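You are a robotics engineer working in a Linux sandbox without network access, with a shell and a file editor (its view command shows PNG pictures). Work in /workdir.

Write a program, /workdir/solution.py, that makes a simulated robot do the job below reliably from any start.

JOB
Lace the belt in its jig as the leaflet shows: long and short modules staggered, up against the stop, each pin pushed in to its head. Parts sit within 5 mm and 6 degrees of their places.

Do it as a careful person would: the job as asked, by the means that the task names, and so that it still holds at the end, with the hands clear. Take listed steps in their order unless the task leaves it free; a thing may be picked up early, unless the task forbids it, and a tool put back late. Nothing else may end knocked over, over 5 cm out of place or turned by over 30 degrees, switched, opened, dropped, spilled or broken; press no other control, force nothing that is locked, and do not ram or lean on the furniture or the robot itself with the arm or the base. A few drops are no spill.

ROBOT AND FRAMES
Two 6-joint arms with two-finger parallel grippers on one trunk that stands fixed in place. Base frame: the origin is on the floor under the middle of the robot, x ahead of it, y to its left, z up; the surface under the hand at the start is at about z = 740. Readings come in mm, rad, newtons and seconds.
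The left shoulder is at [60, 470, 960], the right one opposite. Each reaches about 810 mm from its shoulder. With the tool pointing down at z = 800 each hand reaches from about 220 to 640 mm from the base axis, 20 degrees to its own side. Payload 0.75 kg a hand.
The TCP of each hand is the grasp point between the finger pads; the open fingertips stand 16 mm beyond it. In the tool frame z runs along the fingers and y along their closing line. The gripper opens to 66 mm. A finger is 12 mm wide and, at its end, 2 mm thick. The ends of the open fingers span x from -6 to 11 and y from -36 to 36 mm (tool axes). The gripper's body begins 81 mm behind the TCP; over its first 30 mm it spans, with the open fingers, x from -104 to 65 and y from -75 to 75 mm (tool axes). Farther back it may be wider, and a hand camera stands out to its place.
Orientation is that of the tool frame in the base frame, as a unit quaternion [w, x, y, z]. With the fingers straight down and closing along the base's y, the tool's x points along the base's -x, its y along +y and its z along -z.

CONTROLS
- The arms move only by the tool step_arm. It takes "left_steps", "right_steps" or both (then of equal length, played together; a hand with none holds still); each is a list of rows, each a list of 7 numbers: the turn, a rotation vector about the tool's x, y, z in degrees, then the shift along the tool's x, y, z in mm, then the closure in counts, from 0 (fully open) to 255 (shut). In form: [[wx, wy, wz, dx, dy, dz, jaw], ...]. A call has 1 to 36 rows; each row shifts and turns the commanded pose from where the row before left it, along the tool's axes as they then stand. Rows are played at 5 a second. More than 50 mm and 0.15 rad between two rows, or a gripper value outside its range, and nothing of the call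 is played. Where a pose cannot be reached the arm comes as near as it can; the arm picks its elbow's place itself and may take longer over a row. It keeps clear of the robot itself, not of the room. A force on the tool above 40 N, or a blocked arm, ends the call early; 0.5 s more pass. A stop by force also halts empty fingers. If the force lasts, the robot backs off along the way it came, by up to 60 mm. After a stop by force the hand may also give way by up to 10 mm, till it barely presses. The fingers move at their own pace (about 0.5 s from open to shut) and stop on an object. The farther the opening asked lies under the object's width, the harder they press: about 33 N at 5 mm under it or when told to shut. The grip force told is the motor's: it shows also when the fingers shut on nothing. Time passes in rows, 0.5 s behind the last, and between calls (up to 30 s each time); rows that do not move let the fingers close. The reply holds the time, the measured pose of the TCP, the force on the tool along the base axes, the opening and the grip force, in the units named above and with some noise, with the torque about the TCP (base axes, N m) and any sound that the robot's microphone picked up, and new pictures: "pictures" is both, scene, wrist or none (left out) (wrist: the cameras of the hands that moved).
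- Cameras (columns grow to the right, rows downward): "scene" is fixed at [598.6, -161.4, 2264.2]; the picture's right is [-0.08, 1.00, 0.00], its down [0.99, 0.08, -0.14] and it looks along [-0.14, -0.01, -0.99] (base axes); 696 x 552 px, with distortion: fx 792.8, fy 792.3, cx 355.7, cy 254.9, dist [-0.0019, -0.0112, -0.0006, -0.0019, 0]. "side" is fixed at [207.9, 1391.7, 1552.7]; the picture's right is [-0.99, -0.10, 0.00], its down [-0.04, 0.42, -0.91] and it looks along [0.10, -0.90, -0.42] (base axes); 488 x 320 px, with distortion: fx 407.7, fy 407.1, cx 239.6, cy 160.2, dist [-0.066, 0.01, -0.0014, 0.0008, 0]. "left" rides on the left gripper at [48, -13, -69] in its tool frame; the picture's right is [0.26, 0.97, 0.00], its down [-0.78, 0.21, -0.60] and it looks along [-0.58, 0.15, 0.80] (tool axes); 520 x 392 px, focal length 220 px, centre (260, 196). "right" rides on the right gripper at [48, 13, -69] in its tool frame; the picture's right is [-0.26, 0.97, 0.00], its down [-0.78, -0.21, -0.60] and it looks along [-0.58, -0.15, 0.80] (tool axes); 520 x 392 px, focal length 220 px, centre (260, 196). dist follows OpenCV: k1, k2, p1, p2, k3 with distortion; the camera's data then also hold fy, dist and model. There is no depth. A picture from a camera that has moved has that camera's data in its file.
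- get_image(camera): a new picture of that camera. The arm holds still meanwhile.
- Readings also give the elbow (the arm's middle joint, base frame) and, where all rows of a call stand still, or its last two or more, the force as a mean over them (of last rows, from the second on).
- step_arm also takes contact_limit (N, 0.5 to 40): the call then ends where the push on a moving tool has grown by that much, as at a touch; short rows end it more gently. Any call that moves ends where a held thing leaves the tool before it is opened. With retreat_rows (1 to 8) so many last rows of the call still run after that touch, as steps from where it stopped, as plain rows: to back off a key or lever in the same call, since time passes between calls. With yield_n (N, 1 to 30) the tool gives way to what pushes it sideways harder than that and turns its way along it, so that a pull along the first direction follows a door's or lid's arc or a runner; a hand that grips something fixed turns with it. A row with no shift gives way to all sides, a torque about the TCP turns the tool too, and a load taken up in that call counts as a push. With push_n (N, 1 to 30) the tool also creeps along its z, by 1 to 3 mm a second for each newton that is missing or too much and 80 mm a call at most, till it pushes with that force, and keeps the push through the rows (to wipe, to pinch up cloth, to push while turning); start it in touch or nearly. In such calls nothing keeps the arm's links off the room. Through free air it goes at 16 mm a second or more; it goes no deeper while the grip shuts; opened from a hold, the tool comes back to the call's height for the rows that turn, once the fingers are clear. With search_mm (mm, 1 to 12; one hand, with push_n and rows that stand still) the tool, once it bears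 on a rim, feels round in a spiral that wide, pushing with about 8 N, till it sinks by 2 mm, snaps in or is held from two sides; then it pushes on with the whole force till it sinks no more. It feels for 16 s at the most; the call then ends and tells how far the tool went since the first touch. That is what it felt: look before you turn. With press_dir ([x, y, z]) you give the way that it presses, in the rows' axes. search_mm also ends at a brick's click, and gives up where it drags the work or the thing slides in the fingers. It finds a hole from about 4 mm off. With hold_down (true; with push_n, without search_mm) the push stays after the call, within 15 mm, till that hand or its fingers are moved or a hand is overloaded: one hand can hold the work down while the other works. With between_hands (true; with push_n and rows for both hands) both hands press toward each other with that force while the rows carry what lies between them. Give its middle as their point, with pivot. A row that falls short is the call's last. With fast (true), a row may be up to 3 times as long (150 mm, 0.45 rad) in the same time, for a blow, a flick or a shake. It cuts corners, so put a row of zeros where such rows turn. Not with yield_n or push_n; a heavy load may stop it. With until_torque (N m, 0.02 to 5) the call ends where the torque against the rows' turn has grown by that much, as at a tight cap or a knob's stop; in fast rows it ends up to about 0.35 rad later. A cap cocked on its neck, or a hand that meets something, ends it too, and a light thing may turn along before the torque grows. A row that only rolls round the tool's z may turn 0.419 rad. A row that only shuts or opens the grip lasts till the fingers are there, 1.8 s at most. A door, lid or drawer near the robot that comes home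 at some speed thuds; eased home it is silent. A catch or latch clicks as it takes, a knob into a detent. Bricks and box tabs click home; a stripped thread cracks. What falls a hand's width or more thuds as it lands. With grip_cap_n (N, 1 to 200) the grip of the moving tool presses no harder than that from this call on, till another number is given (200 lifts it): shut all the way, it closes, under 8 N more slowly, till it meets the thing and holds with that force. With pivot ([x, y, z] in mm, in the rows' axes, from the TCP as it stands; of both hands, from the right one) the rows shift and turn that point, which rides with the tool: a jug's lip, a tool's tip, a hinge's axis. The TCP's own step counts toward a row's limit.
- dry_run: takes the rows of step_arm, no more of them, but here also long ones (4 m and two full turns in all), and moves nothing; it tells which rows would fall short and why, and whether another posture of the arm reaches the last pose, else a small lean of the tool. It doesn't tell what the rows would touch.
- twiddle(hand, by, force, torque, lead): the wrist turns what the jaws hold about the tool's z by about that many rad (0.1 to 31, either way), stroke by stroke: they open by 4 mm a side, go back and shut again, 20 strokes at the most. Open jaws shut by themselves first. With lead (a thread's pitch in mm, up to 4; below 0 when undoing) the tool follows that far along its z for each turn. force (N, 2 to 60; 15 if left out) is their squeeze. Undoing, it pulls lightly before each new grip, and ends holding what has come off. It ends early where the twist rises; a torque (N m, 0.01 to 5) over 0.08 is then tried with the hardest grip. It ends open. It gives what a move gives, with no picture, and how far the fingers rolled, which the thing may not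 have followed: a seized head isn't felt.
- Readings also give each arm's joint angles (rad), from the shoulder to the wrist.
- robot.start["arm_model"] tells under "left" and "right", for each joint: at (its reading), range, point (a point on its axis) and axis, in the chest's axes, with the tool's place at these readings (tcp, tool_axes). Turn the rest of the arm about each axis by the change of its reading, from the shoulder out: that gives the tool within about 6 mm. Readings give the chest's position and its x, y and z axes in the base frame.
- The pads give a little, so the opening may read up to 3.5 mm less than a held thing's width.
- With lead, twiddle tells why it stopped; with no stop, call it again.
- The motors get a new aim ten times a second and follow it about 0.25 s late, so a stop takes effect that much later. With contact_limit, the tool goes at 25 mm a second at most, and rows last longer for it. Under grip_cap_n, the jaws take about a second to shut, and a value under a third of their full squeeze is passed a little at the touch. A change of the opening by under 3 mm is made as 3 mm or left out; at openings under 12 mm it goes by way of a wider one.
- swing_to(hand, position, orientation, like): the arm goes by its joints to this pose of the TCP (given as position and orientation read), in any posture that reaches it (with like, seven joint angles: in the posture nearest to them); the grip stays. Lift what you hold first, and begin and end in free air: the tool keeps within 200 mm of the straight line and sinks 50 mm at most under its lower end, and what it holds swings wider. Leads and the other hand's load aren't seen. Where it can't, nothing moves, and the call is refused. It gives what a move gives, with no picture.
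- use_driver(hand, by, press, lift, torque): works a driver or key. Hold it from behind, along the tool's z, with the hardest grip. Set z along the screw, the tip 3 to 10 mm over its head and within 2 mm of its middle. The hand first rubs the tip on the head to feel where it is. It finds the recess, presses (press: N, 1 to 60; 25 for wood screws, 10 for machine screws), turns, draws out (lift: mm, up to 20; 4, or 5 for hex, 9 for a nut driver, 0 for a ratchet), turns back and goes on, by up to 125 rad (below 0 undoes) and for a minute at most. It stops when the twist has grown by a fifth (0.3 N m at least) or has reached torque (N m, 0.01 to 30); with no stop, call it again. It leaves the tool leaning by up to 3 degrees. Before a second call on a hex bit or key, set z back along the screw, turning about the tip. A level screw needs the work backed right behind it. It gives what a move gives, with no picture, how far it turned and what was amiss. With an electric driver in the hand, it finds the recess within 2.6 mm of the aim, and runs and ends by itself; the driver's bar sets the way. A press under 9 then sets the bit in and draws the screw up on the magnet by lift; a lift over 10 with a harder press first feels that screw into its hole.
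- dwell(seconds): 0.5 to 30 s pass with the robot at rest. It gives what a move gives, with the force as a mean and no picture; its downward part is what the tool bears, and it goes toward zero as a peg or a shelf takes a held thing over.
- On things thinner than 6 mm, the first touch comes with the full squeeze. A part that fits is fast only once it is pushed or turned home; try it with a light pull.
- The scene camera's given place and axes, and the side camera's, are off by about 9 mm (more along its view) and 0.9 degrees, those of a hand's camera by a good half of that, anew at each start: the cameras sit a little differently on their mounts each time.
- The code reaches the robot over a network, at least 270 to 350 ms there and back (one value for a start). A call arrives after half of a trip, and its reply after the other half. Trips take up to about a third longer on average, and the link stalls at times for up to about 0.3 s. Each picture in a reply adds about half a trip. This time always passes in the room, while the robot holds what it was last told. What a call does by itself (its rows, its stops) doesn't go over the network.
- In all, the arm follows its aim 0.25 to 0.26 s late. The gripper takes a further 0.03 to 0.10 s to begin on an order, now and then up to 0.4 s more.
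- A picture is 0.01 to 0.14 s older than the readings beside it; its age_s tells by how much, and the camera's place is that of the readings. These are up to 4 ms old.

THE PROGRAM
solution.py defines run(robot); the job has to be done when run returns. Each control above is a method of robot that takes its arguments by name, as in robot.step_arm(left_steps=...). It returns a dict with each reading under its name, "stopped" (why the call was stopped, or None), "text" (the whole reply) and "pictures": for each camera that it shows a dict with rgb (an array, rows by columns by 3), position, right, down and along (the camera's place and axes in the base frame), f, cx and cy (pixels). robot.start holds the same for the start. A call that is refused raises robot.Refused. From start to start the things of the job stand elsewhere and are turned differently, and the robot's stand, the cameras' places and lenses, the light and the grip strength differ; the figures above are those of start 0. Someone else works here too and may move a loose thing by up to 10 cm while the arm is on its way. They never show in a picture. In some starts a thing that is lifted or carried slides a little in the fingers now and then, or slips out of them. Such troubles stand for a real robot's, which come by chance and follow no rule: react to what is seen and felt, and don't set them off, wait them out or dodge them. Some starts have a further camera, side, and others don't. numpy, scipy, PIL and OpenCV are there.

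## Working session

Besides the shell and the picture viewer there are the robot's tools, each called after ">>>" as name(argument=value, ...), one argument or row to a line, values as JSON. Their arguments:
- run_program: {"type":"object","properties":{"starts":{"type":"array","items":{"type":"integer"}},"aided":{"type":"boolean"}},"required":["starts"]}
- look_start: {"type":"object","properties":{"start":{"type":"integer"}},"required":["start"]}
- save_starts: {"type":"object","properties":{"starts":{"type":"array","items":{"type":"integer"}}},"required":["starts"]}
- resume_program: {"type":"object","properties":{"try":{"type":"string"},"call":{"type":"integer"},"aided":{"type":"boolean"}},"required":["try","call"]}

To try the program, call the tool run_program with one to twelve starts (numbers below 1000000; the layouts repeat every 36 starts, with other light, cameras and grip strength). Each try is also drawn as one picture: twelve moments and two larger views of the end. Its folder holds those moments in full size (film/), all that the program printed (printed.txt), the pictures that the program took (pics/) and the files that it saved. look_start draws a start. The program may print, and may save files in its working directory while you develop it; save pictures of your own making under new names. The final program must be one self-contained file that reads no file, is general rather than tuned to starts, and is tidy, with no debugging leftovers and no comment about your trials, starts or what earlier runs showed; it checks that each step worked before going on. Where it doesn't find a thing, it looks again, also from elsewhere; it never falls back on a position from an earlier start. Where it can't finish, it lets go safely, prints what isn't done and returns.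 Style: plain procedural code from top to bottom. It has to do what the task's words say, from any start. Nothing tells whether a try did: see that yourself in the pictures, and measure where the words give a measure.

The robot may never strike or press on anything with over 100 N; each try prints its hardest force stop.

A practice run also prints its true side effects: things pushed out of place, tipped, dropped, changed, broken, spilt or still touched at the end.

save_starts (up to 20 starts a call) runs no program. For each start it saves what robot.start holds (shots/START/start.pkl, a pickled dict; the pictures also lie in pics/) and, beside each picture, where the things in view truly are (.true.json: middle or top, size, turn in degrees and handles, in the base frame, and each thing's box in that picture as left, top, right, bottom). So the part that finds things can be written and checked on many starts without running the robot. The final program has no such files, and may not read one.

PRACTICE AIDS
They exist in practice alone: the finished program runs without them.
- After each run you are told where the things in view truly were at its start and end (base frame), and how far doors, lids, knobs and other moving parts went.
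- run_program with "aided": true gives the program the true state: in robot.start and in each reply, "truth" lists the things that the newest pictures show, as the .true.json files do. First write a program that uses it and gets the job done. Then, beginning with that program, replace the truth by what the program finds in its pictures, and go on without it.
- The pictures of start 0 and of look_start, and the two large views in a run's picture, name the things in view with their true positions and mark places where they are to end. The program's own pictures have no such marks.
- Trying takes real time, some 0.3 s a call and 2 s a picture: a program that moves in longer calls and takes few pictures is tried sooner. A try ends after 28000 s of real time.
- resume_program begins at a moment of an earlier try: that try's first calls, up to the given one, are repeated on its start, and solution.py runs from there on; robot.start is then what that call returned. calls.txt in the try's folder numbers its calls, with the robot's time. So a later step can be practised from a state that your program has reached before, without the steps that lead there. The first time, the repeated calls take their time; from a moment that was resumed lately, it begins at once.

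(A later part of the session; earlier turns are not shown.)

```bash
cd /workdir && cat src/10_head.py src/20_find.py src/30_edges.py
```

```text
"""Lace a modular belt in its jig: five staggered rows against the stop, joined by four pins.

A Kalman filter fed with edges from the hand cameras keeps the places of all parts together with
the errors of the arms and cameras. Modules are pinched by one knuckle and slid into the row
before; pins are threaded in from the open side and pushed home with the shut fingers.
Lengths are in mm; poses are 4x4 matrices in the base frame.
"""
from collections import Counter
from itertools import product
from types import SimpleNamespace

import cv2
import numpy as np
from numpy.linalg import inv, norm
from scipy.ndimage import map_coordinates
from scipy.optimize import linprog
from scipy.spatial.transform import Rotation

TABLE = 740.0
BENCH = (150, 860, -960, 540)
HANDS = ("left", "right")
JOINTS = [0, 1, 3, 4, 5, 6]
ARM_LENGTH, HAND_LENGTH, ELBOW_OFFSET, FULL_OPENING = 606.0, 200.0, 0.196, 66.0

# Module frame: x along the hinges, y toward the stop, origin under the middle.
CELLS = {"long": 8, "short": 4}
CELL, KNUCKLE, BODY, HINGE, RADIUS, BORE, THICK = 12.5, 11.5, 11.4, 19.0, 7.0, 3.3, 14.0
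ROWS, PITCH, BELT_WIDTH = 5, 38.0, 150.0
# Jig frame: origin on the plate in the corner of rail and stop, x along the stop, y into the stop.
JIG_WIDTH, JIG_LENGTH, JIG_HEIGHT, FENCE_WIDTH, FENCE_HEIGHT, BEVEL = 150.0, 263.5, 18.0, 12.0, 12.0, 0.25
# Pin frame: x from the point to the head, origin in the middle.
PIN_HALF, PIN_RADIUS, PIN_CONE, HEAD_RADIUS, HEAD_THICK, PIN_REST = 76.0, 3.0, 5.0, 5.0, 4.0, 18.8
# The fingers end at z = 16 of the tool frame; their tips span x = -3.1 to 6.7.
TIP_Z, TIP_BACK, TIP_FRONT = 16.0, -3.1, 6.7
# Boxes in the tool frame round the fingers' roots, their rail, the stalk behind, the camera and the wrist.
GRIPPER = np.array([((-40, -70, -81), (16, 70, -46)), ((-42, -78, -125), (40, 78, -81)),
                    ((-104, -25, -125), (0, 25, -81)), ((0, -35, -125), (82, 35, -52)),
                    ((-55, -55, -260), (55, 55, -125))])
FINGERS = np.array([(-14, -36, -46), (12, 36, TIP_Z)])
HULL = np.array([point for box in (FINGERS, *GRIPPER[:3]) for point in product(*np.linspace(*box, 3).T)])
# The robot keeps its grippers out of the box that ends at this x, y (to either side) and z, where its own body is.
ROBOT_BODY = (178.0, 660.0, 845.0)
# Shoulder, elbow, forearm and wrist of an arm that is drawn in.
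FOLDED = np.array([-0.15, 2.2, 0.0, 1.1])
PINCH_OPENING, CARRY_HEIGHT, PIN_REACH, ATTEMPTS = 20.0, 46.0, 50.0, 10

# Per joint, in rad: the sag under the arm's weight and the dead band to either side of it (each with
# its growth per metre of reach), the scatter of where a move ends, and the error that changes with posture.
SAG = np.array([(0, -0.002, -0.010, 0, 0, 0), (0, -0.035, 0, 0, 0, 0)])
DEAD_BAND = np.array([(0.0052, 0.0023, 0.0068, 0.002, 0.0013, 0.0042), (0, 0.0185, 0, 0, 0, 0)])
SCATTER = np.array([0.002, 0.0015, 0.0022, 0.003, 0.003, 0.0035])
BEND_SPREAD = np.array([0.002, 0.003, 0.003, 0.005, 0.005, 0.005])

COLOUR_MIX = {"module": (-0.4, 0, 1), "fence": (-1, 1, 0), "plate": (-1, 0, 1), "pin": (-1, 0, 1),
              "fingers": (-1, 0, 0.5)}
CHANNELS = tuple(COLOUR_MIX)
# By how many pixels things look larger than they are, the spread of that, and of its change along them.
GLOW = {"module": (0.25, 0.2, 0.0), "pin": (-0.2, 0.6, 0.4)}
# How far a held thing may shift between two looks (mm and degrees, tool axes): creeping, sliding, nearly lost.
SLIDES = {"module": [(0.3, 0.03, 0.3, 0.05, 0.5, 0.05), (2, 0.5, 2, 1.5, 5, 1.5), (6, 1, 6, 3, 15, 3)],
          "pin": [(0.25, 0.005, 0.25, 0.005, 0.6, 0.005), (2, 0.02, 2, 0.03, 5, 0.03), (6, 0.1, 6, 0.3, 15, 0.3)]}
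EDGE_NOISE, GOOD_FIT, SURE_FIT = 0.35, 0.5, 0.8
TABLE_COLOUR = np.array([170.0, 130.0, 100.0], np.float32)


class Trouble(Exception):
    """A step did not work."""


# ---------------------------------------------------------------- poses

def pose(position=(0, 0, 0), rotation=np.eye(3)):
    matrix = np.eye(4)
    matrix[:3, :3], matrix[:3, 3] = rotation, position
    return matrix


def shift(x=0.0, y=0.0, z=0.0):
    return pose((x, y, z))


def turn(axis, degrees):
    return pose(rotation=Rotation.from_euler(axis, degrees, degrees=True).as_matrix())


def from_twist(twist):
    return pose(twist[:3], cv2.Rodrigues(np.array(twist[3:], float))[0])


def to_twist(matrix):
    return np.r_[matrix[:3, 3], Rotation.from_matrix(matrix[:3, :3]).as_rotvec()]


def adjoint(matrix):
    """Carries twists from a frame into the frame in which it is given."""
    result = np.kron(np.eye(2), matrix[:3, :3])
    result[:3, 3:] = np.cross(matrix[:3, 3], matrix[:3, :3].T).T
    return result


def amounts(x, y, z, about_x, about_y, about_z):
    """A twist from three lengths and three angles in degrees."""
    return np.r_[x, y, z, np.radians([about_x, about_y, about_z])]


def apply(matrix, points):
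    return np.asarray(points, float) @ matrix[:3, :3].T + matrix[:3, 3]


def heading(matrix):
    return np.degrees(np.arctan2(matrix[1, 0], matrix[0, 0]))


def lying(x, y, z, degrees):
    return shift(x, y, z) @ turn("z", degrees)


def wrap(degrees, period=360.0):
    return (degrees + period / 2) % period - period / 2


# ---------------------------------------------------------------- finding things in a picture

def stated_camera(picture):
    axes = np.array([picture["right"], picture["down"], picture["along"]]).T
    return pose(picture["position"], Rotation.from_matrix(axes).as_matrix())


def project(picture, points):
    """Pixels of points that are given in the camera's frame."""
    flat = points[..., :2] / np.maximum(points[..., 2:], 1.0)
    if picture.get("dist") is not None:
        k1, k2, p1, p2, k3 = picture["dist"]
        x, y = flat[..., 0], flat[..., 1]
        r2 = np.minimum(x * x + y * y, 2.0)
        gain = 1 + r2 * (k1 + r2 * (k2 + r2 * k3))
        flat = np.stack([x * gain + 2 * p1 * x * y + p2 * (r2 + 2 * x * x),
                         y * gain + 2 * p2 * x * y + p1 * (r2 + 2 * y * y)], -1)
    return flat * [picture["f"], picture.get("fy", picture["f"])] + [picture["cx"] - 0.5, picture["cy"] - 0.5]


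def balanced(rgb):
    """The picture with exposure and colour cast taken out, by the wood of the table."""
    image = cv2.GaussianBlur(rgb.astype(np.float32), (0, 0), 0.7)
    pixels = image[::3, ::3].reshape(-1, 3)
    red, green, blue = pixels.T
    wood = pixels[(red > 1.1 * green) & (red < 1.7 * green) & (green > 1.06 * blue) & (red > 45)]
    if len(wood) < 200:
        return image
    wood = wood[wood[:, 0] >= np.percentile(wood[:, 0], 35)]
    return image * (TABLE_COLOUR / np.median(wood, axis=0))


def contrast(image, channel):
    """A mix of colours in which such things are brighter than their surroundings."""
    return image @ np.array(COLOUR_MIX[channel], np.float32)


def is_ivory(red, green, blue):
    """Tells the colour of the long modules from the bluish grey of the short ones."""
    return green > 190 + 600 * (blue / max(red, 1) - 1)


def outline(kind):
    """Rectangles (x0, x1, y0, y1) that make up a thing from above, and the height of that outline."""
    if kind == "jig":
        return [(-FENCE_WIDTH, 0, -JIG_LENGTH, 0), (-FENCE_WIDTH, JIG_WIDTH, 0, FENCE_WIDTH)], FENCE_HEIGHT - 2
    if kind == "pin":
        return [(2 - PIN_HALF, PIN_HALF, -PIN_RADIUS, PIN_RADIUS),
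                (PIN_HALF - HEAD_THICK, PIN_HALF, -HEAD_RADIUS, HEAD_RADIUS)], 0.0
    half = (CELLS[kind] * CELL - 1) / 2
    boxes = [(-half, half, -BODY, BODY)]
    for cell in range(CELLS[kind]):
        x, side = knuckle_x(kind, cell), 1 if cell % 2 else -1
        boxes.append((x - KNUCKLE / 2, x + KNUCKLE / 2, 0, side * (HINGE + RADIUS - 1)))
    return boxes, THICK


def knuckle_x(kind, cell):
    """Middle of a knuckle; even cells point away from the stop, odd ones toward it."""
    return (cell + 0.5 - CELLS[kind] / 2) * CELL


def stencil(kind, degrees, grid):
    """The turned outline as an image (rows along x), centred on the thing's origin."""
    corners = [apply(turn("z", degrees), [(a, c, 0), (b, c, 0), (b, d, 0), (a, d, 0)])[:, 1::-1]
               for a, b, c, d in outline(kind)[0]]
    half = int((np.abs(corners).max() + 10) / grid)
    size = 2 * half + 1
    image = np.zeros((4 * size, 4 * size), np.uint8)
    for corner in corners:
        cv2.fillConvexPoly(image, np.round((corner / grid + half) * 4 + 1.5).astype(np.int32), 255)
    return cv2.resize(image, (size, size), interpolation=cv2.INTER_AREA).astype(np.float32) / 255


def detect(picture, camera, kind, level, region, hidden=None, grid=2.0):
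    """Things of one kind that lie at a level within region (x0, x1, y0, y1): [(score, pose)], best first."""
    xs, ys = np.arange(region[0], region[1], grid), np.arange(region[2], region[3], grid)
    plane = np.stack([*np.meshgrid(xs, ys, indexing="ij"), np.full((len(xs), len(ys)), level + outline(kind)[1])], -1)
    points = apply(inv(camera), plane)
    pixels = project(picture, points).astype(np.float32)
    view = cv2.remap(balanced(picture["rgb"]), pixels, None, cv2.INTER_LINEAR)
    clear = np.ones(picture["rgb"].shape[:2], np.float32) if hidden is None else (~hidden).astype(np.float32)
    clear = cv2.remap(clear, pixels, None, cv2.INTER_NEAREST) * (points[..., 2] > 20).astype(np.float32)
    value = contrast(view, {"jig": "fence", "pin": "pin"}.get(kind, "module"))
    low, high = {"jig": (10, 60), "pin": (15, 90), "long": (35, 130), "short": (30, 90)}[kind]
    value = np.clip((value - low) / (high - low), 0, 1) * clear
    angles = {"jig": np.arange(-135, -44, 1.5), "pin": np.arange(-180, 180, 2.5)}.get(kind, np.arange(-180, 0, 5.0))
    best, best_angle = np.zeros_like(value), np.zeros_like(value)
    for angle in angles:
        shape = stencil(kind, angle, grid)
        window = cv2.dilate((shape > 0.3).astype(np.float32), np.ones((int(14 / grid) | 1,) * 2, np.uint8))

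        def total(image, weight):
            return cv2.filter2D(image, -1, weight, borderType=cv2.BORDER_CONSTANT)

        count, inside = total(clear, window) + 1e-3, total(clear, shape)
        plain, square = total(value, window), total(value * value, window)
        spread = np.maximum(square - plain * plain / count, 0) + 0.006 * window.sum()
        model = np.maximum(total(clear, shape * shape) - inside * inside / count, 0) + 1.0
        score = (total(value, shape) - plain * inside / count) / np.sqrt(spread * model)
        score *= np.clip(inside / shape.sum(), 0, 1) ** 0.4
        best_angle[score > best] = angle
        best = np.maximum(best, score)
    found = []
    while best.max() > 0.5 and len(found) < 12:
        i, j = np.unravel_index(best.argmax(), best.shape)
        place, score = lying(xs[i], ys[j], level, best_angle[i, j]), best[i, j]
        near = np.abs(apply(inv(place), plane)[..., :2])
        best[(near < {"jig": (999, 999), "pin": (110, 12), "long": (80, 34), "short": (36, 34)}[kind]).all(-1)] = 0
        if kind in CELLS:
            body = (near < (CELLS[kind] * CELL / 2 - 5, 8)).all(-1) & (clear > 0)
            if not body.any() or is_ivory(*np.median(view[body], axis=0)) != (kind == "long"):
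                continue
        found.append((float(score), place))
    return found


# ---------------------------------------------------------------- edges of things

def stretch(start, end, outward, count, channel, margin=0.1):
    """Samples of a straight edge; each row is point, direction, outward side and picture channel."""
    start, way = np.array(start, float), np.subtract(end, start)
    points = start + np.linspace(margin, 1 - margin, count)[:, None] * way
    return np.hstack([points, np.tile(np.r_[way / norm(way), outward, CHANNELS.index(channel)], (count, 1))])


def arc(centre, spokes, radius, outward, channel):
    """Samples of a circle round the x axis, like those of stretch; outward is 1, or -1 for a hole."""
    count = len(spokes)
    return np.c_[centre + radius * spokes, np.cross((1, 0, 0), spokes), outward * spokes,
                 np.full(count, CHANNELS.index(channel))]


def end_face(half, end):
    """The bore and the lower rim of a module's left (end = -1) or right (end = 1) face."""
    angles = np.radians(np.arange(0, 360, 20))
    spokes, centre = np.c_[0 * angles, end * np.sin(angles), -np.cos(angles)], (end * half, end * HINGE, RADIUS)
    return [arc(centre, spokes, BORE, -1, "module"), arc(centre, spokes[:4], RADIUS, 1, "module"),
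            stretch((end * half, -end * BODY, 0), (end * half, end * HINGE, 0), (0, 0, -1), 10, "module")]


def module_edges(kind, eye):
    half, edges = (CELLS[kind] * CELL - 1) / 2, []
    for cell in range(CELLS[kind]):
        x, side = knuckle_x(kind, cell), 1 if cell % 2 else -1
        gap = (max(-half, x - CELL + KNUCKLE / 2), min(half, x + CELL - KNUCKLE / 2))
        edges.append(stretch((gap[0], -side * BODY, THICK), (gap[1], -side * BODY, THICK), (0, -side, 0), 5, "module"))
        toward = (side * eye[1] - HINGE, eye[2] - RADIUS)
        grazing = np.arctan2(toward[1], toward[0]) - np.arccos(min(RADIUS / norm(toward), 1.0))
        rim = [(side * (HINGE + RADIUS * np.cos(a)), RADIUS + RADIUS * np.sin(a))
               for a in (np.pi / 2, max(grazing, 0.0) / 2 + np.pi / 5, grazing)]
        for flank in (-1, 1):
            at = x + flank * KNUCKLE / 2
            edges.append(stretch((at, side * BODY, THICK), (at, *rim[0]), (flank, 0, 0), 4, "module", 0.18))
            if grazing < 0.9:
                edges.append(stretch((at, *rim[0]), (at, *rim[1]), (flank, 0, 0), 2, "module", 0.2))
        if grazing > -0.3:
            outward = (0, side * np.cos(grazing), np.sin(grazing))
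            edges.append(stretch((x - KNUCKLE / 2, *rim[2]), (x + KNUCKLE / 2, *rim[2]), outward, 5, "module"))
    for end in (-1, 1):
        edges.append(stretch((end * half, -BODY, THICK), (end * half, BODY, THICK), (end, 0, 0), 8, "module"))
        if end * eye[0] - half > 0.35 * eye[2] and norm(eye) < 180:
            edges += end_face(half, end)
    return np.vstack(edges)


def jig_edges(eye):
    """The rim of the fence's top face, and the open sides of the plate as they stand out against the table."""
    inner, outer, right, near, edges = BEVEL, FENCE_WIDTH - BEVEL, JIG_WIDTH, -JIG_LENGTH, []
    rims = [((-inner, 0), (-inner, near), (1, 0), "fence"), ((-outer, outer), (-outer, near), (-1, 0), "fence"),
            ((0, inner), (right, inner), (0, -1), "fence"), ((-outer, outer), (right, outer), (0, 1), "fence"),
            ((right, 0), (right, outer), (1, 0), "fence"), ((-outer, near), (0, near), (0, -1), "fence"),
            ((right, 0), (right, near), (1, 0), "plate"), ((0, near), (right, near), (0, -1), "plate")]
    for start, end, facing, channel in rims:
        foot = channel == "plate" and np.dot(facing, eye[:2] - start) > 0
        z = FENCE_HEIGHT if channel == "fence" else -JIG_HEIGHT * foot
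        count = 4 + int(norm(np.subtract(end, start)) / 5)
        edges.append(stretch((*start, z), (*end, z), (0, 0, -1) if foot else (*facing, 0), count, channel, 0.4 / count))
    return np.vstack(edges)


def pin_edges(eye):
    away = np.hypot(eye[1], eye[2])
    toward, across = np.array([0, eye[1], eye[2]]) / away, np.array([0, -eye[2], eye[1]]) / away
    axis, edges = np.array([1.0, 0, 0]), []
    for side in (-1, 1):
        out = side * across + toward * PIN_RADIUS / away
        shoulder, neck = (PIN_CONE - PIN_HALF) * axis + PIN_RADIUS * out, (PIN_HALF - 10) * axis + PIN_RADIUS * out
        edges += [stretch(shoulder, neck, out, 40, "pin", 0.015),
                  stretch(-PIN_HALF * axis + 0.4 * PIN_RADIUS * out, shoulder, out, 6, "pin", 0.2)]
    for end, radius, span, count in ((1, HEAD_RADIUS, 1.0, 12), (-1, 0.4 * PIN_RADIUS, 0.4, 6)):
        facing, angles = 1 if end * eye[0] < PIN_HALF else -1, np.linspace(-span, span, count)
        spokes = np.outer(facing * np.cos(angles), toward) + np.outer(np.sin(angles), across)
        edges.append(arc(end * PIN_HALF * axis, spokes, radius, 1, "pin"))
        edges[-1][:, 6:9] = end * axis
    return np.vstack(edges)


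def finger_edges(opening):
    edges = []
    for side in (-1, 1):
        y = side * opening / 2
        edges += [stretch((TIP_BACK, y, TIP_Z), (-17.4, y + 4 * side, -24), (-0.3, -side, 0), 24, "fingers"),
                  stretch((TIP_BACK, y, TIP_Z), (TIP_FRONT, y, TIP_Z), (0, 0, 1), 8, "fingers", 0.15),
                  stretch((TIP_FRONT, y + 2.3 * side, TIP_Z), (11.8, y + 12.9 * side, -9), (1, 0.2 * side, 0.2), 20,
                          "fingers")]
    return np.vstack(edges)


def finger_mask(picture, mount, opening):
    """The pixels of a hand camera that its own fingers cover."""
    mask = np.zeros(picture["rgb"].shape[:2], np.uint8)
    blade = [(TIP_BACK, 0, TIP_Z), (TIP_FRONT, 0, TIP_Z), (TIP_FRONT, 2.3, TIP_Z),
             *product((-28, 22), (4, 34), (-52,))]
    root = [(14, 8, -24), (14, 32, -38), (14, 44, -50), *product((-40, 14), (4, 60), (-64, -78))]
    for side, corners in product((-1, 1), (blade, root)):
        pixels = project(picture, apply(inv(mount), np.add(corners, (0, opening / 2, 0)) * (1, side, 1)))
        cv2.fillConvexPoly(mask, cv2.convexHull(np.round(pixels).astype(np.int32)), 1)
    return cv2.dilate(mask, np.ones((9, 9), np.uint8)) > 0


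def covered(kind, points, eye):
    """Which of the points a module hides from the eye; all are given in the module's frame."""
    hidden = np.zeros(len(points), bool)
    for level in (THICK, RADIUS, 2.0):
        below = (points[:, 2] < level - 1.5) & (eye[2] > level)
        share = (level - points[:, 2]) / np.maximum(eye[2] - points[:, 2], 1.0)
        x, y = (points + share[:, None] * (eye - points))[:, :2].T
        for x0, x1, y0, y1 in outline(kind)[0]:
            hidden |= below & (x > x0 - 1) & (x < x1 + 1) & (y > min(y0, y1) - 1.5) & (y < max(y0, y1) + 1.5)
    return hidden


def linearise(picture, place, samples):
    """Pixels of edge samples, their outward normals, and how the pixels move with a twist of the thing."""
    points = apply(place, samples[:, :3])
    depth = np.maximum(points[:, 2:], 1.0)
    lens = place[None, :2, :3] - (points[:, :2] / depth)[:, :, None] * place[2, :3]
    lens *= picture["f"] / depth[:, :, None]
    along, outward = (lens @ samples[:, 3:6, None])[..., 0], (lens @ samples[:, 6:9, None])[..., 0]
    normals = along[:, ::-1] * (-1, 1) / (norm(along, axis=1, keepdims=True) + 1e-9)
    normals *= np.sign((normals * outward).sum(1, keepdims=True))
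    return project(picture, points), normals, np.concatenate([lens, np.cross(samples[:, None, :3], lens)], -1)


def nearest_edges(view, samples, pixels, normals, radius):
    """How far outward of each sample the picture turns darker, and whether it does so at all."""
    steps = np.arange(-radius - 1.5, radius + 1.6, 0.5)
    line = pixels[:, None] + steps[None, :, None] * normals[:, None]
    channel = np.broadcast_to(samples[:, 9:], line.shape[:2])
    values = map_coordinates(view.channels, [channel, line[..., 1], line[..., 0]], order=1, mode="nearest")
    fall = values[:, :-2] - values[:, 2:]
    before, middle, after, steps = fall[:, :-2], fall[:, 1:-1], fall[:, 2:], steps[2:-2]
    merit = middle * np.exp(-0.5 * (steps / (radius + 0.5)) ** 2) * (middle >= np.maximum(before, after))
    best = np.arange(len(pixels)), merit.argmax(1)
    curve = np.minimum(before[best] - 2 * middle[best] + after[best], -1e-6)
    return steps[best[1]] + 0.25 * np.clip((before[best] - after[best]) / curve, -1, 1), merit[best] > 3.5


def likely_starts(view, samples, pixels, normals, motion, spread):
    """Draws from the prior under which the edges meet the picture best."""
    draws = np.random.default_rng(0).normal(size=(int(min(60 * spread ** 1.5, 4000)), 6)) * 1.3
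    score = np.zeros(len(draws))
    for channel in np.unique(samples[:, 9]).astype(int):
        use = np.flatnonzero(samples[:, 9] == channel)[::2]
        blur = np.clip(spread / 5, 1.0, 4.0)
        down, right = np.gradient(cv2.GaussianBlur(view.channels[channel], (0, 0), blur) * blur)
        at = (pixels[use] + np.einsum("nij,kj->kni", motion[use], draws)).astype(np.float32)
        fall = -cv2.remap(right, at, None, cv2.INTER_LINEAR) * normals[use, 0]
        fall -= cv2.remap(down, at, None, cv2.INTER_LINEAR) * normals[use, 1]
        score += np.tanh(fall / 12).sum(1)
    return [np.zeros(6), *draws[np.argsort(-score)[:5]]]


def fit_edges(view, samples, mean, root, start, radius):
    """The pose near mean (prior: root times a unit normal) that lays the edges on those of the picture."""
    glow, even, sloping = GLOW.get(CHANNELS[int(samples[0, 9])], (0.0, 0.2, 0.0))
    x = samples[:, 0] - samples[:, 0].mean()
    glows, state = np.c_[even + 0 * x, sloping * x / (x.std() + 1)], np.r_[start, 0.0, 0.0]
    for radius in (radius, 0.6 * radius + 0.8, 0.3 * radius + 1.4, 2.0, 1.5):
        place = mean @ from_twist(root @ state[:6])
        pixels, normals, motion = linearise(view.picture, place, samples)
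        offset, found = nearest_edges(view, samples, pixels, normals, radius)
        slopes = np.einsum("ni,nij->nj", normals, motion)
        jac = np.c_[slopes @ root, glows]
        goal = offset - glow + jac[:, :6] @ state[:6]
        for _ in range(3):
            weight = found / EDGE_NOISE ** 2 / (1 + ((goal - jac @ state) / max(0.4, radius / 4)) ** 2)
            state = np.linalg.solve(jac.T @ (jac * weight[:, None]) + np.eye(8), jac.T @ (weight * goal))
    slopes = np.c_[slopes, glows]
    information = slopes.T @ (slopes * weight[:, None]) + np.diag([0] * 6 + [1] * 2)
    pull = slopes.T @ (weight * (offset - glow))
    tie = information[:6, 6:] @ inv(information[6:, 6:])
    return SimpleNamespace(place=place, quality=np.mean(found & (np.abs(goal - jac @ state) < 0.8)),
                           information=information[:6, :6] - tie @ information[6:, :6],
                           pull=pull[:6] - tie @ pull[6:], surprise=norm(state[:6]))
```

```bash
cd /workdir && cat src/40_filter.py src/50_search.py
```

```text
# ---------------------------------------------------------------- the arms' geometry

def new_arm(start, hand):
    model = start["arm_model"][hand]
    axes, points = np.array(model["axis"])[JOINTS], np.array(model["point"])[JOINTS]
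    base = shift(*start["chest position"])
    return SimpleNamespace(
        base=base, shoulder=apply(base, points[1]), points=points, axes=axes / norm(axes, axis=1, keepdims=True),
        at=np.array(model["at"])[JOINTS], limits=np.array(model["range"])[JOINTS],
        tool=pose(model["tcp"], Rotation.from_matrix(np.array(model["tool_axes"]).T).as_matrix()),
        joints=np.array(model["at"])[JOINTS], command=None, jaw=0.0, opening=FULL_OPENING, held=None,
        drift=np.zeros(6), drift_variance=SCATTER ** 2)


def forward(arm, joints):
    """The tool's pose at these joint angles, and the twist of each joint."""
    frame, axes, points = arm.base, [], []
    for axis, point, angle in zip(arm.axes, arm.points, joints - arm.at):
        axes.append(frame[:3, :3] @ axis)
        points.append(apply(frame, point))
        spin = cv2.Rodrigues(axis * angle)[0]
        frame = frame @ pose(point - spin @ point, spin)
    return frame @ arm.tool, np.hstack([np.cross(points, axes), axes]).T


def refine(arm, joints, target):
    for _ in range(3):
        frame, twists = forward(arm, joints)
        joints = joints + np.linalg.lstsq(adjoint(inv(frame)) @ twists, to_twist(inv(frame) @ target), rcond=None)[0]
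    return joints


def inverse(arm, target):
    """Joint angles for a tool pose with the elbow up and the wrist bent down, or None out of reach."""
    wrist = target[:3, 3] - HAND_LENGTH * target[:3, 2] - arm.shoulder
    if not 150 < norm(wrist) < ARM_LENGTH - 4:
        return None
    bend = 2 * np.arccos(norm(wrist) / ARM_LENGTH)
    joints = np.array([arm.axes[0, 2] * np.arctan2(wrist[1], wrist[0]),
                       np.arccos(wrist[2] / norm(wrist)) - bend / 2 - ELBOW_OFFSET, bend + ELBOW_OFFSET, 0, 1, 0])
    for joint, column in ((3, 2), (4, 2), (5, 0)):
        frame, twists = forward(arm, joints)
        axis, now, goal = twists[3:, joint], frame[:3, column], target[:3, column]
        joints[joint] += np.arctan2(axis @ np.cross(now, goal), now @ goal - (axis @ now) * (axis @ goal))
    return refine(arm, joints, target)


# ---------------------------------------------------------------- the filter

def put(w, name, value, spread, parent=None):
    """Enter a pose or a set of joint errors into the filter, or start it afresh."""
    index = w.index.setdefault(name, slice(6 * len(w.index), 6 * len(w.index) + 6))
    w.cov = np.pad(w.cov, (0, 6 * len(w.index) - len(w.cov)))
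    w.value[name], w.parent[name] = value, parent
    w.cov[index, :] = w.cov[:, index] = 0
    w.cov[index, index] = np.diag(np.square(spread))


def loosen(w, name, spread, about=np.eye(4)):
    """Allow for a thing having been moved; about is a frame given in the thing's own."""
    root = adjoint(about) * spread
    w.cov[w.index[name], w.index[name]] += root @ root.T


def joint_errors(w, hand):
    return w.value[hand + " zero"] + w.value[hand + " bend"]


def chain(w, name):
    """Pose of a hand, camera or thing in the base frame, and its twist for each number in the filter."""
    jac = np.zeros((6, len(w.cov)))
    if name in HANDS:
        frame, twists = forward(w.arm[name], w.arm[name].joints + joint_errors(w, name))
        jac[:, w.index[name + " zero"]] = jac[:, w.index[name + " bend"]] = twists
        return frame, jac
    frame, jac = chain(w, w.parent[name]) if w.parent[name] else (np.eye(4), jac)
    frame = frame @ w.value[name]
    jac[:, w.index[name]] += adjoint(frame)
    return frame, jac


def where(w, name):
    return chain(w, name)[0]


def relative(w, camera, name):
    """Pose of a thing in a camera's frame, and its twist for each number in the filter."""
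    (eye, eye_jac), (frame, jac) = chain(w, camera), chain(w, name)
    return inv(eye) @ frame, adjoint(inv(frame)) @ (jac - eye_jac)


def update(w, camera, name, seen, noise):
    """Iterated Kalman step for one thing as one camera sees it."""
    before, change, carry = dict(w.value), np.zeros(len(w.cov)), np.eye(len(w.cov))
    for _ in range(3):
        place, jac = relative(w, camera, name)
        jac = jac @ carry
        miss = to_twist(inv(seen.place) @ place) - jac @ change
        gain = w.cov @ jac.T @ inv(np.eye(6) + seen.information @ (jac @ w.cov @ jac.T + noise))
        change = gain @ (seen.pull - seen.information @ miss)
        for key, value in before.items():
            index = w.index[key]
            if value.ndim == 1:
                w.value[key] = value + change[index]
            else:
                step = from_twist(change[index])
                w.value[key], carry[index, index] = value @ step, adjoint(inv(step))
    cov = carry @ (w.cov - gain @ seen.information @ jac @ w.cov) @ carry.T
    w.cov = (cov + cov.T) / 2


def take_readings(w, reply):
    """Note joints and openings; the errors that change with posture fade as the joints move."""
    for hand, arm in w.arm.items():
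        joints = np.array(reply[hand + "_joint angles"])[JOINTS]
        rotation = Rotation.from_quat(np.roll(reply[hand + "_orientation"], -1))
        read = pose(reply[hand + "_position"], rotation.as_matrix())
        frame, twists = forward(arm, joints)
        scale = np.array([0.01, 0.01, 0.01, 1, 1, 1])
        jac = np.vstack([scale[:, None] * (adjoint(inv(frame)) @ twists), np.eye(6)])
        joints = joints + np.linalg.lstsq(jac, np.r_[scale * to_twist(inv(frame) @ read), np.zeros(6)], rcond=None)[0]
        moved, index = np.abs(joints - arm.joints), w.index[hand + " bend"]
        keep = np.exp(-norm(moved * (1, 1, 1, 0.5, 0.5, 0.25)) / 0.7)
        w.value[hand + " bend"] = w.value[hand + " bend"] * keep
        w.cov[index, :] *= keep
        w.cov[:, index] *= keep
        w.cov[index, index] += np.diag((1 - keep ** 2) * np.square(BEND_SPREAD) + np.minimum(moved / 3, 0.0005) ** 2)
        arm.joints, arm.opening = joints, reply[hand + "_opening"]


def new_world(robot):
    start = robot.start
    w = SimpleNamespace(robot=robot, value={}, parent={}, index={}, cov=np.zeros((0, 0)), kind={}, laid={},
                        threaded=set(), laced=set(), unfound={}, missed=Counter(), leaflet=np.zeros((0, 3)),
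                        arm={hand: new_arm(start, hand) for hand in HANDS})
    put(w, "scene camera", stated_camera(start["pictures"]["scene"]), amounts(10, 10, 15, 1, 1, 1))
    for hand in HANDS:
        put(w, hand + " zero", np.zeros(6), np.radians([1.5, 1.5, 1.5, 2.2, 2.2, 2.2]))
        put(w, hand + " bend", np.zeros(6), BEND_SPREAD)
        put(w, hand + " fingers", np.eye(4), np.zeros(6), hand)
    take_readings(w, start)
    for hand in HANDS:
        mount = inv(where(w, hand)) @ stated_camera(start["pictures"][hand])
        put(w, hand + " camera", mount, amounts(4.5, 4.5, 5.5, 0.6, 0.6, 0.6), hand)
    return w


# ---------------------------------------------------------------- looking

def visible_edges(w, view, name, place):
    eye, kind = inv(place)[:3, 3], w.kind.get(name)
    if kind is None:
        samples = finger_edges(view.opening)
    else:
        samples = module_edges(kind, eye) if kind in CELLS else jig_edges(eye) if kind == "jig" else pin_edges(eye)
    points = apply(place, samples[:, :3])
    x, y = project(view.picture, points).T
    rows, columns = view.hidden.shape
    inside = (points[:, 2] > 25) & (x > 3) & (x < columns - 4) & (y > 3) & (y < rows - 4)
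    if kind is None:
        return samples[inside]
    at = y[inside].astype(int), x[inside].astype(int)
    head = (samples[inside, 0] == PIN_HALF) & view.near_blue[at]
    inside[inside] = head | ~view.hidden[at]
    frame = where(w, name)
    for other in w.kind:
        if inside.any() and other != name and w.kind[other] in CELLS:
            into = inv(where(w, other)) @ frame
            inside[inside] = ~covered(w.kind[other], apply(into, samples[inside, :3]), apply(into, eye))
    return samples[inside]


def sighting_noise(middle, eye):
    """Covariance of the error that all edges of one thing in one picture share."""
    ray = eye - middle
    far = max(norm(ray) / 100, 0.8)
    along = pose(middle, Rotation.align_vectors([ray], [(0, 0, 1)])[0].as_matrix())
    slant = np.hypot(0.2 * far, 0.06 * far ** 2)
    root = adjoint(along) * amounts(0.08 * far, 0.08 * far, 0.18 * far ** 2, slant, slant, 0.05 * far)
    return root @ root.T


def refit(w, view, name, mean, root, place, radius):
    """Fit the edges that a thing shows at this place, starting from there; None if it shows too few."""
    samples = visible_edges(w, view, name, place)
    if len(samples) < 24:
        return None
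    return fit_edges(view, samples, mean, root, np.linalg.solve(root, to_twist(inv(mean) @ place)), radius)


def best_fit(fits):
    return max(filter(None, fits), key=lambda fit: fit.quality - 0.002 * fit.surprise ** 2, default=None)


def measure(w, view, name, widest=7.0):
    """Fit one thing's edges and feed the filter, unless its place is more than widest mm in doubt."""
    mean, jac = relative(w, view.camera, name)
    samples = visible_edges(w, view, name, mean)
    if len(samples) < 24:
        return False
    noise = sighting_noise(samples[:, :3].mean(0), inv(mean)[:3, 3])
    variances, directions = np.linalg.eigh(jac @ w.cov @ jac.T + noise)
    root = directions * np.sqrt(np.maximum(variances, 0))
    pixels, normals, motion = linearise(view.picture, mean, samples)
    spread = np.percentile(norm(motion @ root, axis=(1, 2)), 70)
    doubt = spread * np.median(apply(mean, samples[:, :3])[:, 2]) / view.picture["f"]
    lost = name == "jig" and doubt > 8
    if doubt > widest:
        return False
    if spread < 1.6:
        best = fit_edges(view, samples, mean, root, np.zeros(6), 2.0 + 2 * spread)
    else:
        radius = min(3.0 + spread / 2, 14.0)
        starts = likely_starts(view, samples, pixels, normals, motion @ root, spread)
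        best = best_fit([fit_edges(view, samples, mean, root, start, radius) for start in starts])
        if lost:
            places = [best.place @ shift(*way) for far in range(-96, 97, 16) for way in ((far, 0), (0, far))]
            best = best_fit([refit(w, view, name, mean, root, place, radius) for place in places])
        best = best and refit(w, view, name, mean, root, best.place, 3.0)
        if not best:
            return False
    view.quality[name] = best.quality
    if best.quality < (SURE_FIT if lost else GOOD_FIT) or best.surprise > 7:
        return False
    update(w, view.camera, name, best, noise)
    view.seen.add(name)
    return True


def follow(w, view, name, widest, shifts, about=np.eye(4)):
    """Measure a thing that may have shifted by any of these growing amounts; the least that fits well counts."""
    start, outcomes = (w.value, w.cov), []
    for level, spread in enumerate(shifts):
        w.value, w.cov = dict(start[0]), start[1].copy()
        loosen(w, name, spread, about)
        if measure(w, view, name, widest + 4 * norm(spread[:3]) * level):
            outcomes.append((view.quality[name] - 0.1 * level, view.quality[name], w.value, w.cov))
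        if name not in view.quality or name in view.seen and view.quality[name] >= SURE_FIT:
            break
    w.value, w.cov = start
    if outcomes:
        _, view.quality[name], w.value, w.cov = max(outcomes, key=lambda outcome: outcome[0])
    return bool(outcomes)


def new_view(w, source, picture):
    image = balanced(picture["rgb"])
    near_blue = cv2.dilate((contrast(image, "pin") > 35).astype(np.uint8), np.ones((19, 19), np.uint8)) > 0
    view = SimpleNamespace(picture=picture, camera=source + " camera", near_blue=near_blue, seen=set(), quality={},
                           channels=np.stack([contrast(image, channel) for channel in CHANNELS]),
                           hidden=np.zeros(image.shape[:2], bool))
    if source in HANDS:
        view.opening = w.arm[source].opening
        view.hidden = finger_mask(picture, w.value[view.camera], view.opening)
    return view


def snapshot(w, source):
    return new_view(w, source, w.robot.get_image(camera=source)["pictures"][source])


def measure_around(w, view, but=None):
    """Measure the things near a hand camera that have not been tried in this view, nearest first."""
    eye = where(w, view.camera)[:3, 3]
    distance = {name: norm(where(w, name)[:3, 3] - eye) for name in w.kind}
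    distance["jig"] -= 150
    for name in sorted(distance, key=distance.get):
        if distance[name] < 300 and name not in view.quality and name != but:
            pushed = [amounts(2.5, 2.5, 0, 0, 0, 2.5)] if name in w.laid.values() and distance[name] < 150 else []
            follow(w, view, name, 80.0 if name == "jig" else 5.0, [np.zeros(6), *pushed])


# ---------------------------------------------------------------- searching

def loose(w, kind):
    return [name for name in w.kind if w.kind[name] == kind and name not in w.laid.values() and not w.parent[name]]


def missing(w, kind):
    """How many things of a kind are neither in the belt nor known to lie somewhere."""
    return (ROWS - 1 - len(w.laced) if kind == "pin" else ROWS) - list(w.kind.values()).count(kind)


def over_plate(w, place, margin=0.0):
    x, y = (inv(where(w, "jig")) @ place)[:2, 3]
    return -margin < x < JIG_WIDTH + margin and -JIG_LENGTH - margin < y < margin


def half_size(kind):
    return (PIN_HALF, HEAD_RADIUS) if kind == "pin" else (CELLS[kind] * CELL / 2, HINGE + RADIUS)


def upper_sides(w, but=None):
    """Points all over the upper sides of the jig and of the things that lie about."""
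    points = []
    for name, kind in w.kind.items():
        if name != but and not w.parent[name]:
            top = {"jig": FENCE_HEIGHT, "pin": PIN_RADIUS}.get(kind, THICK)
            boxes = [(*box, top) for box in outline(kind)[0]] + [(0, JIG_WIDTH, -JIG_LENGTH, 0, 0)] * (kind == "jig")
            grids = [np.mgrid[x0:x1:(2 + (x1 - x0) // 3) * 1j, y0:y1:(2 + abs(y1 - y0) // 3) * 1j, z:z:1j]
                     for x0, x1, y0, y1, z in boxes]
            points.append(apply(where(w, name), np.hstack([grid.reshape(3, -1) for grid in grids]).T))
    return np.vstack(points)


def ground(points, place, half):
    """Height of the highest of the points, or of the table, under a rectangle at this place."""
    under = (np.abs(apply(inv(lying(*place[:3, 3], heading(place))), points)[:, :2]) < half).all(1)
    return points[under, 2].max(initial=TABLE)


def resting(kind, place, points):
    """The pose in which a module at this place comes to rest on the table and on the points."""
    upright, (x, y) = lying(*place[:2, 3], 0, heading(place)), np.subtract(half_size(kind), (1, 4))
    props = apply(inv(upright), points)
    props = np.vstack([props[(np.abs(props[:, :2]) < (x, y)).all(1)], list(product((-x, x), (-y, y), (TABLE,)))])
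    plane = linprog((0, 0, 1), -np.c_[props[:, :2], np.ones(len(props))], -props[:, 2], bounds=(None, None)).x
    pitch, roll = np.degrees(np.arctan(plane[:2]))
    return upright @ shift(z=plane[2]) @ turn("y", -pitch) @ turn("x", roll)


def along_ray(eye, place, level):
    """A sighting of a module moved along the line of sight to another level."""
    ray = eye - place[:3, 3] - (0, 0, THICK)
    return shift(*ray * (level - place[2, 3]) / ray[2]) @ place


def ways_to_lie(w, view, name, kind, place):
    """Poses, each with its spread, that a thing may have where it was sighted; the likeliest comes first."""
    if kind == "pin":
        return [(place, amounts(900, 900, 9, 0, 4, 30)), (place, amounts(900, 900, 14, 0, 10, 30))]
    ways = [(place, amounts(900, 900, 0.05, 0.05, 0.05, 30))]
    if kind == "jig":
        return ways
    eye, points = where(w, view.camera)[:3, 3], upper_sides(w, name)
    for (x, y), level in product(((0, 0), (5, 0), (-5, 0), (0, 5), (0, -5)), TABLE + np.arange(0, 37, 6)):
        guess = resting(kind, along_ray(eye, place, level) @ shift(x, y), points)
        if abs(guess[2, 3] - level) < 5 and all(norm((guess - way)[2] / (0.1, 0.15, 1, 5)) > 1 for way, _ in ways):
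            ways.append((guess, amounts(900, 900, 3, 7, 5, 30)))
    buried = ground(points, place, np.subtract(half_size(kind), (8, 16))) > place[2, 3] + 1
    return ways[1:] + ways[:1] if buried else ways


def taken(w, kind, place, but=None):
    """Whether a sighting falls on a thing of its kind that is known already, or on the belt."""
    for name, other in w.kind.items():
        offset = np.abs((inv(where(w, name)) @ place)[:2, 3])
        if name != but and (other == kind or kind in CELLS and name in w.laid.values()):
            if (offset < ((90, 9) if kind == "pin" else (half_size(other)[0], 22))).all():
                return True
    return False


def sightings(w, view, kind, region, but=None):
    """Scores and rough poses of the things of one kind that a view shows, leaving out known ones."""
    camera, found = where(w, view.camera), []
    for height in (PIN_REST,) if kind == "pin" else (0,) if view.camera == "scene camera" else (0, 15, 30):
        for score, place in detect(view.picture, camera, kind, TABLE + height, region, view.hidden):
            if kind in CELLS:
                on_plate = along_ray(camera[:3, 3], place, TABLE + JIG_HEIGHT)
                place = on_plate if over_plate(w, on_plate) else along_ray(camera[:3, 3], place, TABLE)
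            if not taken(w, kind, place, but):
                found.append((score, place))
    return sorted(found, key=lambda sighting: -sighting[0])


def anchor(w, view, name, kind, place, afresh=True):
    """Take a rough pose as a measurement, then fit the edges for each way in which the thing may lie there."""
    start = best = GOOD_FIT, w.value, w.cov, w.kind
    doubt = 2.0 if view.camera == "scene camera" else 4.0
    for guess, spread in ways_to_lie(w, view, name, kind, place):
        from_camera = inv(where(w, view.camera)) @ guess
        ray = np.r_[inv(from_camera)[:3, 3], 0, 0, 0] / norm(from_camera[:3, 3])
        information = np.diag(np.r_[1, 1, 1, 0, 0, (doubt / np.radians(2.5)) ** 2]) - np.outer(ray, ray)
        sighting = SimpleNamespace(place=from_camera, information=information / doubt ** 2, pull=np.zeros(6))
        w.value, w.cov, w.kind = dict(w.value), w.cov.copy(), {**w.kind, name: kind}
        if afresh or guess is not place:
            put(w, name, guess, spread)
        update(w, view.camera, name, sighting, np.zeros((6, 6)))
        if measure(w, view, name, 40.0) and view.quality[name] >= best[0]:
            best = view.quality[name], w.value, w.cov, w.kind
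        _, w.value, w.cov, w.kind = start
        if best[0] >= SURE_FIT:
            break
    view.quality[name], w.value, w.cov, w.kind = best
    return best is not start


def end_width(w, view, name, end):
    """How wide the picture shows a pin at its point (end = -1) or at its head (end = 1)."""
    grid = [[(end * (PIN_HALF - x), y, 0) for y in np.arange(-8, 8.1, 0.25)] for x in np.arange(-4, 12, 0.5)]
    pixels = project(view.picture, apply(relative(w, view.camera, name)[0], grid)).astype(np.float32)
    blue = cv2.remap(view.channels[CHANNELS.index("pin")], pixels, None, cv2.INTER_LINEAR)
    return (blue > max(0.45 * blue.max(), 30)).sum(1).max() * 0.25


def spot(w, view, name):
    """Find a thing that a hand camera does not show where it was expected."""
    kind, guess, jac = w.kind[name], where(w, name), relative(w, view.camera, name)[1]
    x, y = guess[:2, 3]
    ranked = []
    for score, place in sightings(w, view, kind, (x - 210, x + 210, y - 210, y + 210), name):
        place = place @ turn("z", 180 * (abs(wrap(heading(place) - heading(guess))) > 90))
        ranked.append((norm(place[:2, 3] - (x, y)) + abs(wrap(heading(place) - heading(guess))) - 150 * score, place))
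    camera_known = np.trace((jac @ w.cov @ jac.T)[:2, :2]) < 12 ** 2
    return any(anchor(w, view, name, kind, place, camera_known) for _, place in sorted(ranked, key=lambda r: r[0])[:3])


def find_jig(w, view):
    found = detect(view.picture, where(w, view.camera), "jig", TABLE + JIG_HEIGHT, BENCH, view.hidden)
    return any(score > 0.65 and anchor(w, view, "jig", "jig", place) for score, place in found[:1])


def find_loose(w, view, kind):
    """Enter the loose things of one kind that a view shows and that are not known yet."""
    camera = where(w, view.camera)
    x, y = camera[:2, 3]
    region = BENCH if view.camera == "scene camera" else (x - 250, x + 250, y - 250, y + 250)
    for score, place in sightings(w, view, kind, region):
        moved = where(w, view.camera) @ inv(camera) @ place
        place = along_ray(where(w, view.camera)[:3, 3], lying(*moved[:3, 3], heading(moved)), place[2, 3])
        if score > 0.7 and missing(w, kind) > 0 and not taken(w, kind, place):
            name = next(name for name in (f"{kind} {number}" for number in range(1, 9)) if name not in w.kind)
            anchor(w, view, name, kind, place @ turn("z", 180 * (kind == "pin" and place[1, 0] > 0)))


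def find_leaflet(w, view):
    """Points, in the jig's frame, on the leaflet, which stands beyond the stop and leans away from the robot."""
    corner = where(w, "jig")[:3, 3]
    xs, ys = corner[0] + np.arange(15, 240, 3.0), corner[1] + np.arange(-600, 450, 3.0)
    plane = np.stack([*np.meshgrid(xs, ys, indexing="ij"), np.full((len(xs), len(ys)), TABLE)], -1)
    pixels = project(view.picture, apply(inv(where(w, view.camera)), plane)).astype(np.float32)
    paper = (cv2.remap(view.channels[CHANNELS.index("module")], pixels, None, cv2.INTER_LINEAR) > 62).astype(np.uint8)
    paper = cv2.morphologyEx(paper, cv2.MORPH_CLOSE, np.ones((2, 2), np.uint8))
    shapes = cv2.findContours(paper, cv2.RETR_EXTERNAL, cv2.CHAIN_APPROX_SIMPLE)[0]
    if not shapes:
        return
    paper = cv2.drawContours(np.zeros_like(paper), [max(shapes, key=cv2.contourArea)], -1, 1, -1)
    paper = cv2.morphologyEx(paper, cv2.MORPH_OPEN, cv2.getStructuringElement(cv2.MORPH_ELLIPSE, (13, 13)))
    columns = np.flatnonzero(paper.any(0))
    if len(columns) < 40:
        return
    front = np.c_[xs[paper.argmax(0)[columns]], ys[columns]]
    inner = front[len(front) // 4:-len(front) // 4]
    line = np.polyfit(inner[:, 1], inner[:, 0], 1)
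    foot = front[np.abs(front[:, 0] - np.polyval(line, front[:, 1])) < 8, 1]
    lean = np.array([0.55, -0.55 * line[0], 1.0])
    points = [np.array([np.polyval(line, y), y, TABLE]) + height * lean
              for y in np.linspace(foot[0] - 8, foot[-1] + 8, 36) for height in range(0, 271, 10)]
    w.leaflet = apply(inv(where(w, "jig")), points)


def look(w, hand, sought=None):
    """Take a picture with a hand camera and measure all that it shows; search for the sought thing."""
    view, held = snapshot(w, hand), w.arm[hand].held
    if held:
        slides = [amounts(*slide) for slide in SLIDES["pin" if w.kind[held] == "pin" else "module"]]
        follow(w, view, held, 20.0, slides, inv(w.value[held]) @ shift(z=TIP_Z - 4))
    saved = dict(w.value), w.cov.copy()
    if sought and not (measure(w, view, sought, 16.0) and view.quality[sought] >= SURE_FIT):
        w.value, w.cov = saved
        view.seen.discard(sought)
        measure_around(w, view, sought)
        if not spot(w, view, sought):
            measure(w, view, sought, 16.0)
    measure_around(w, view, sought)
    return view
```

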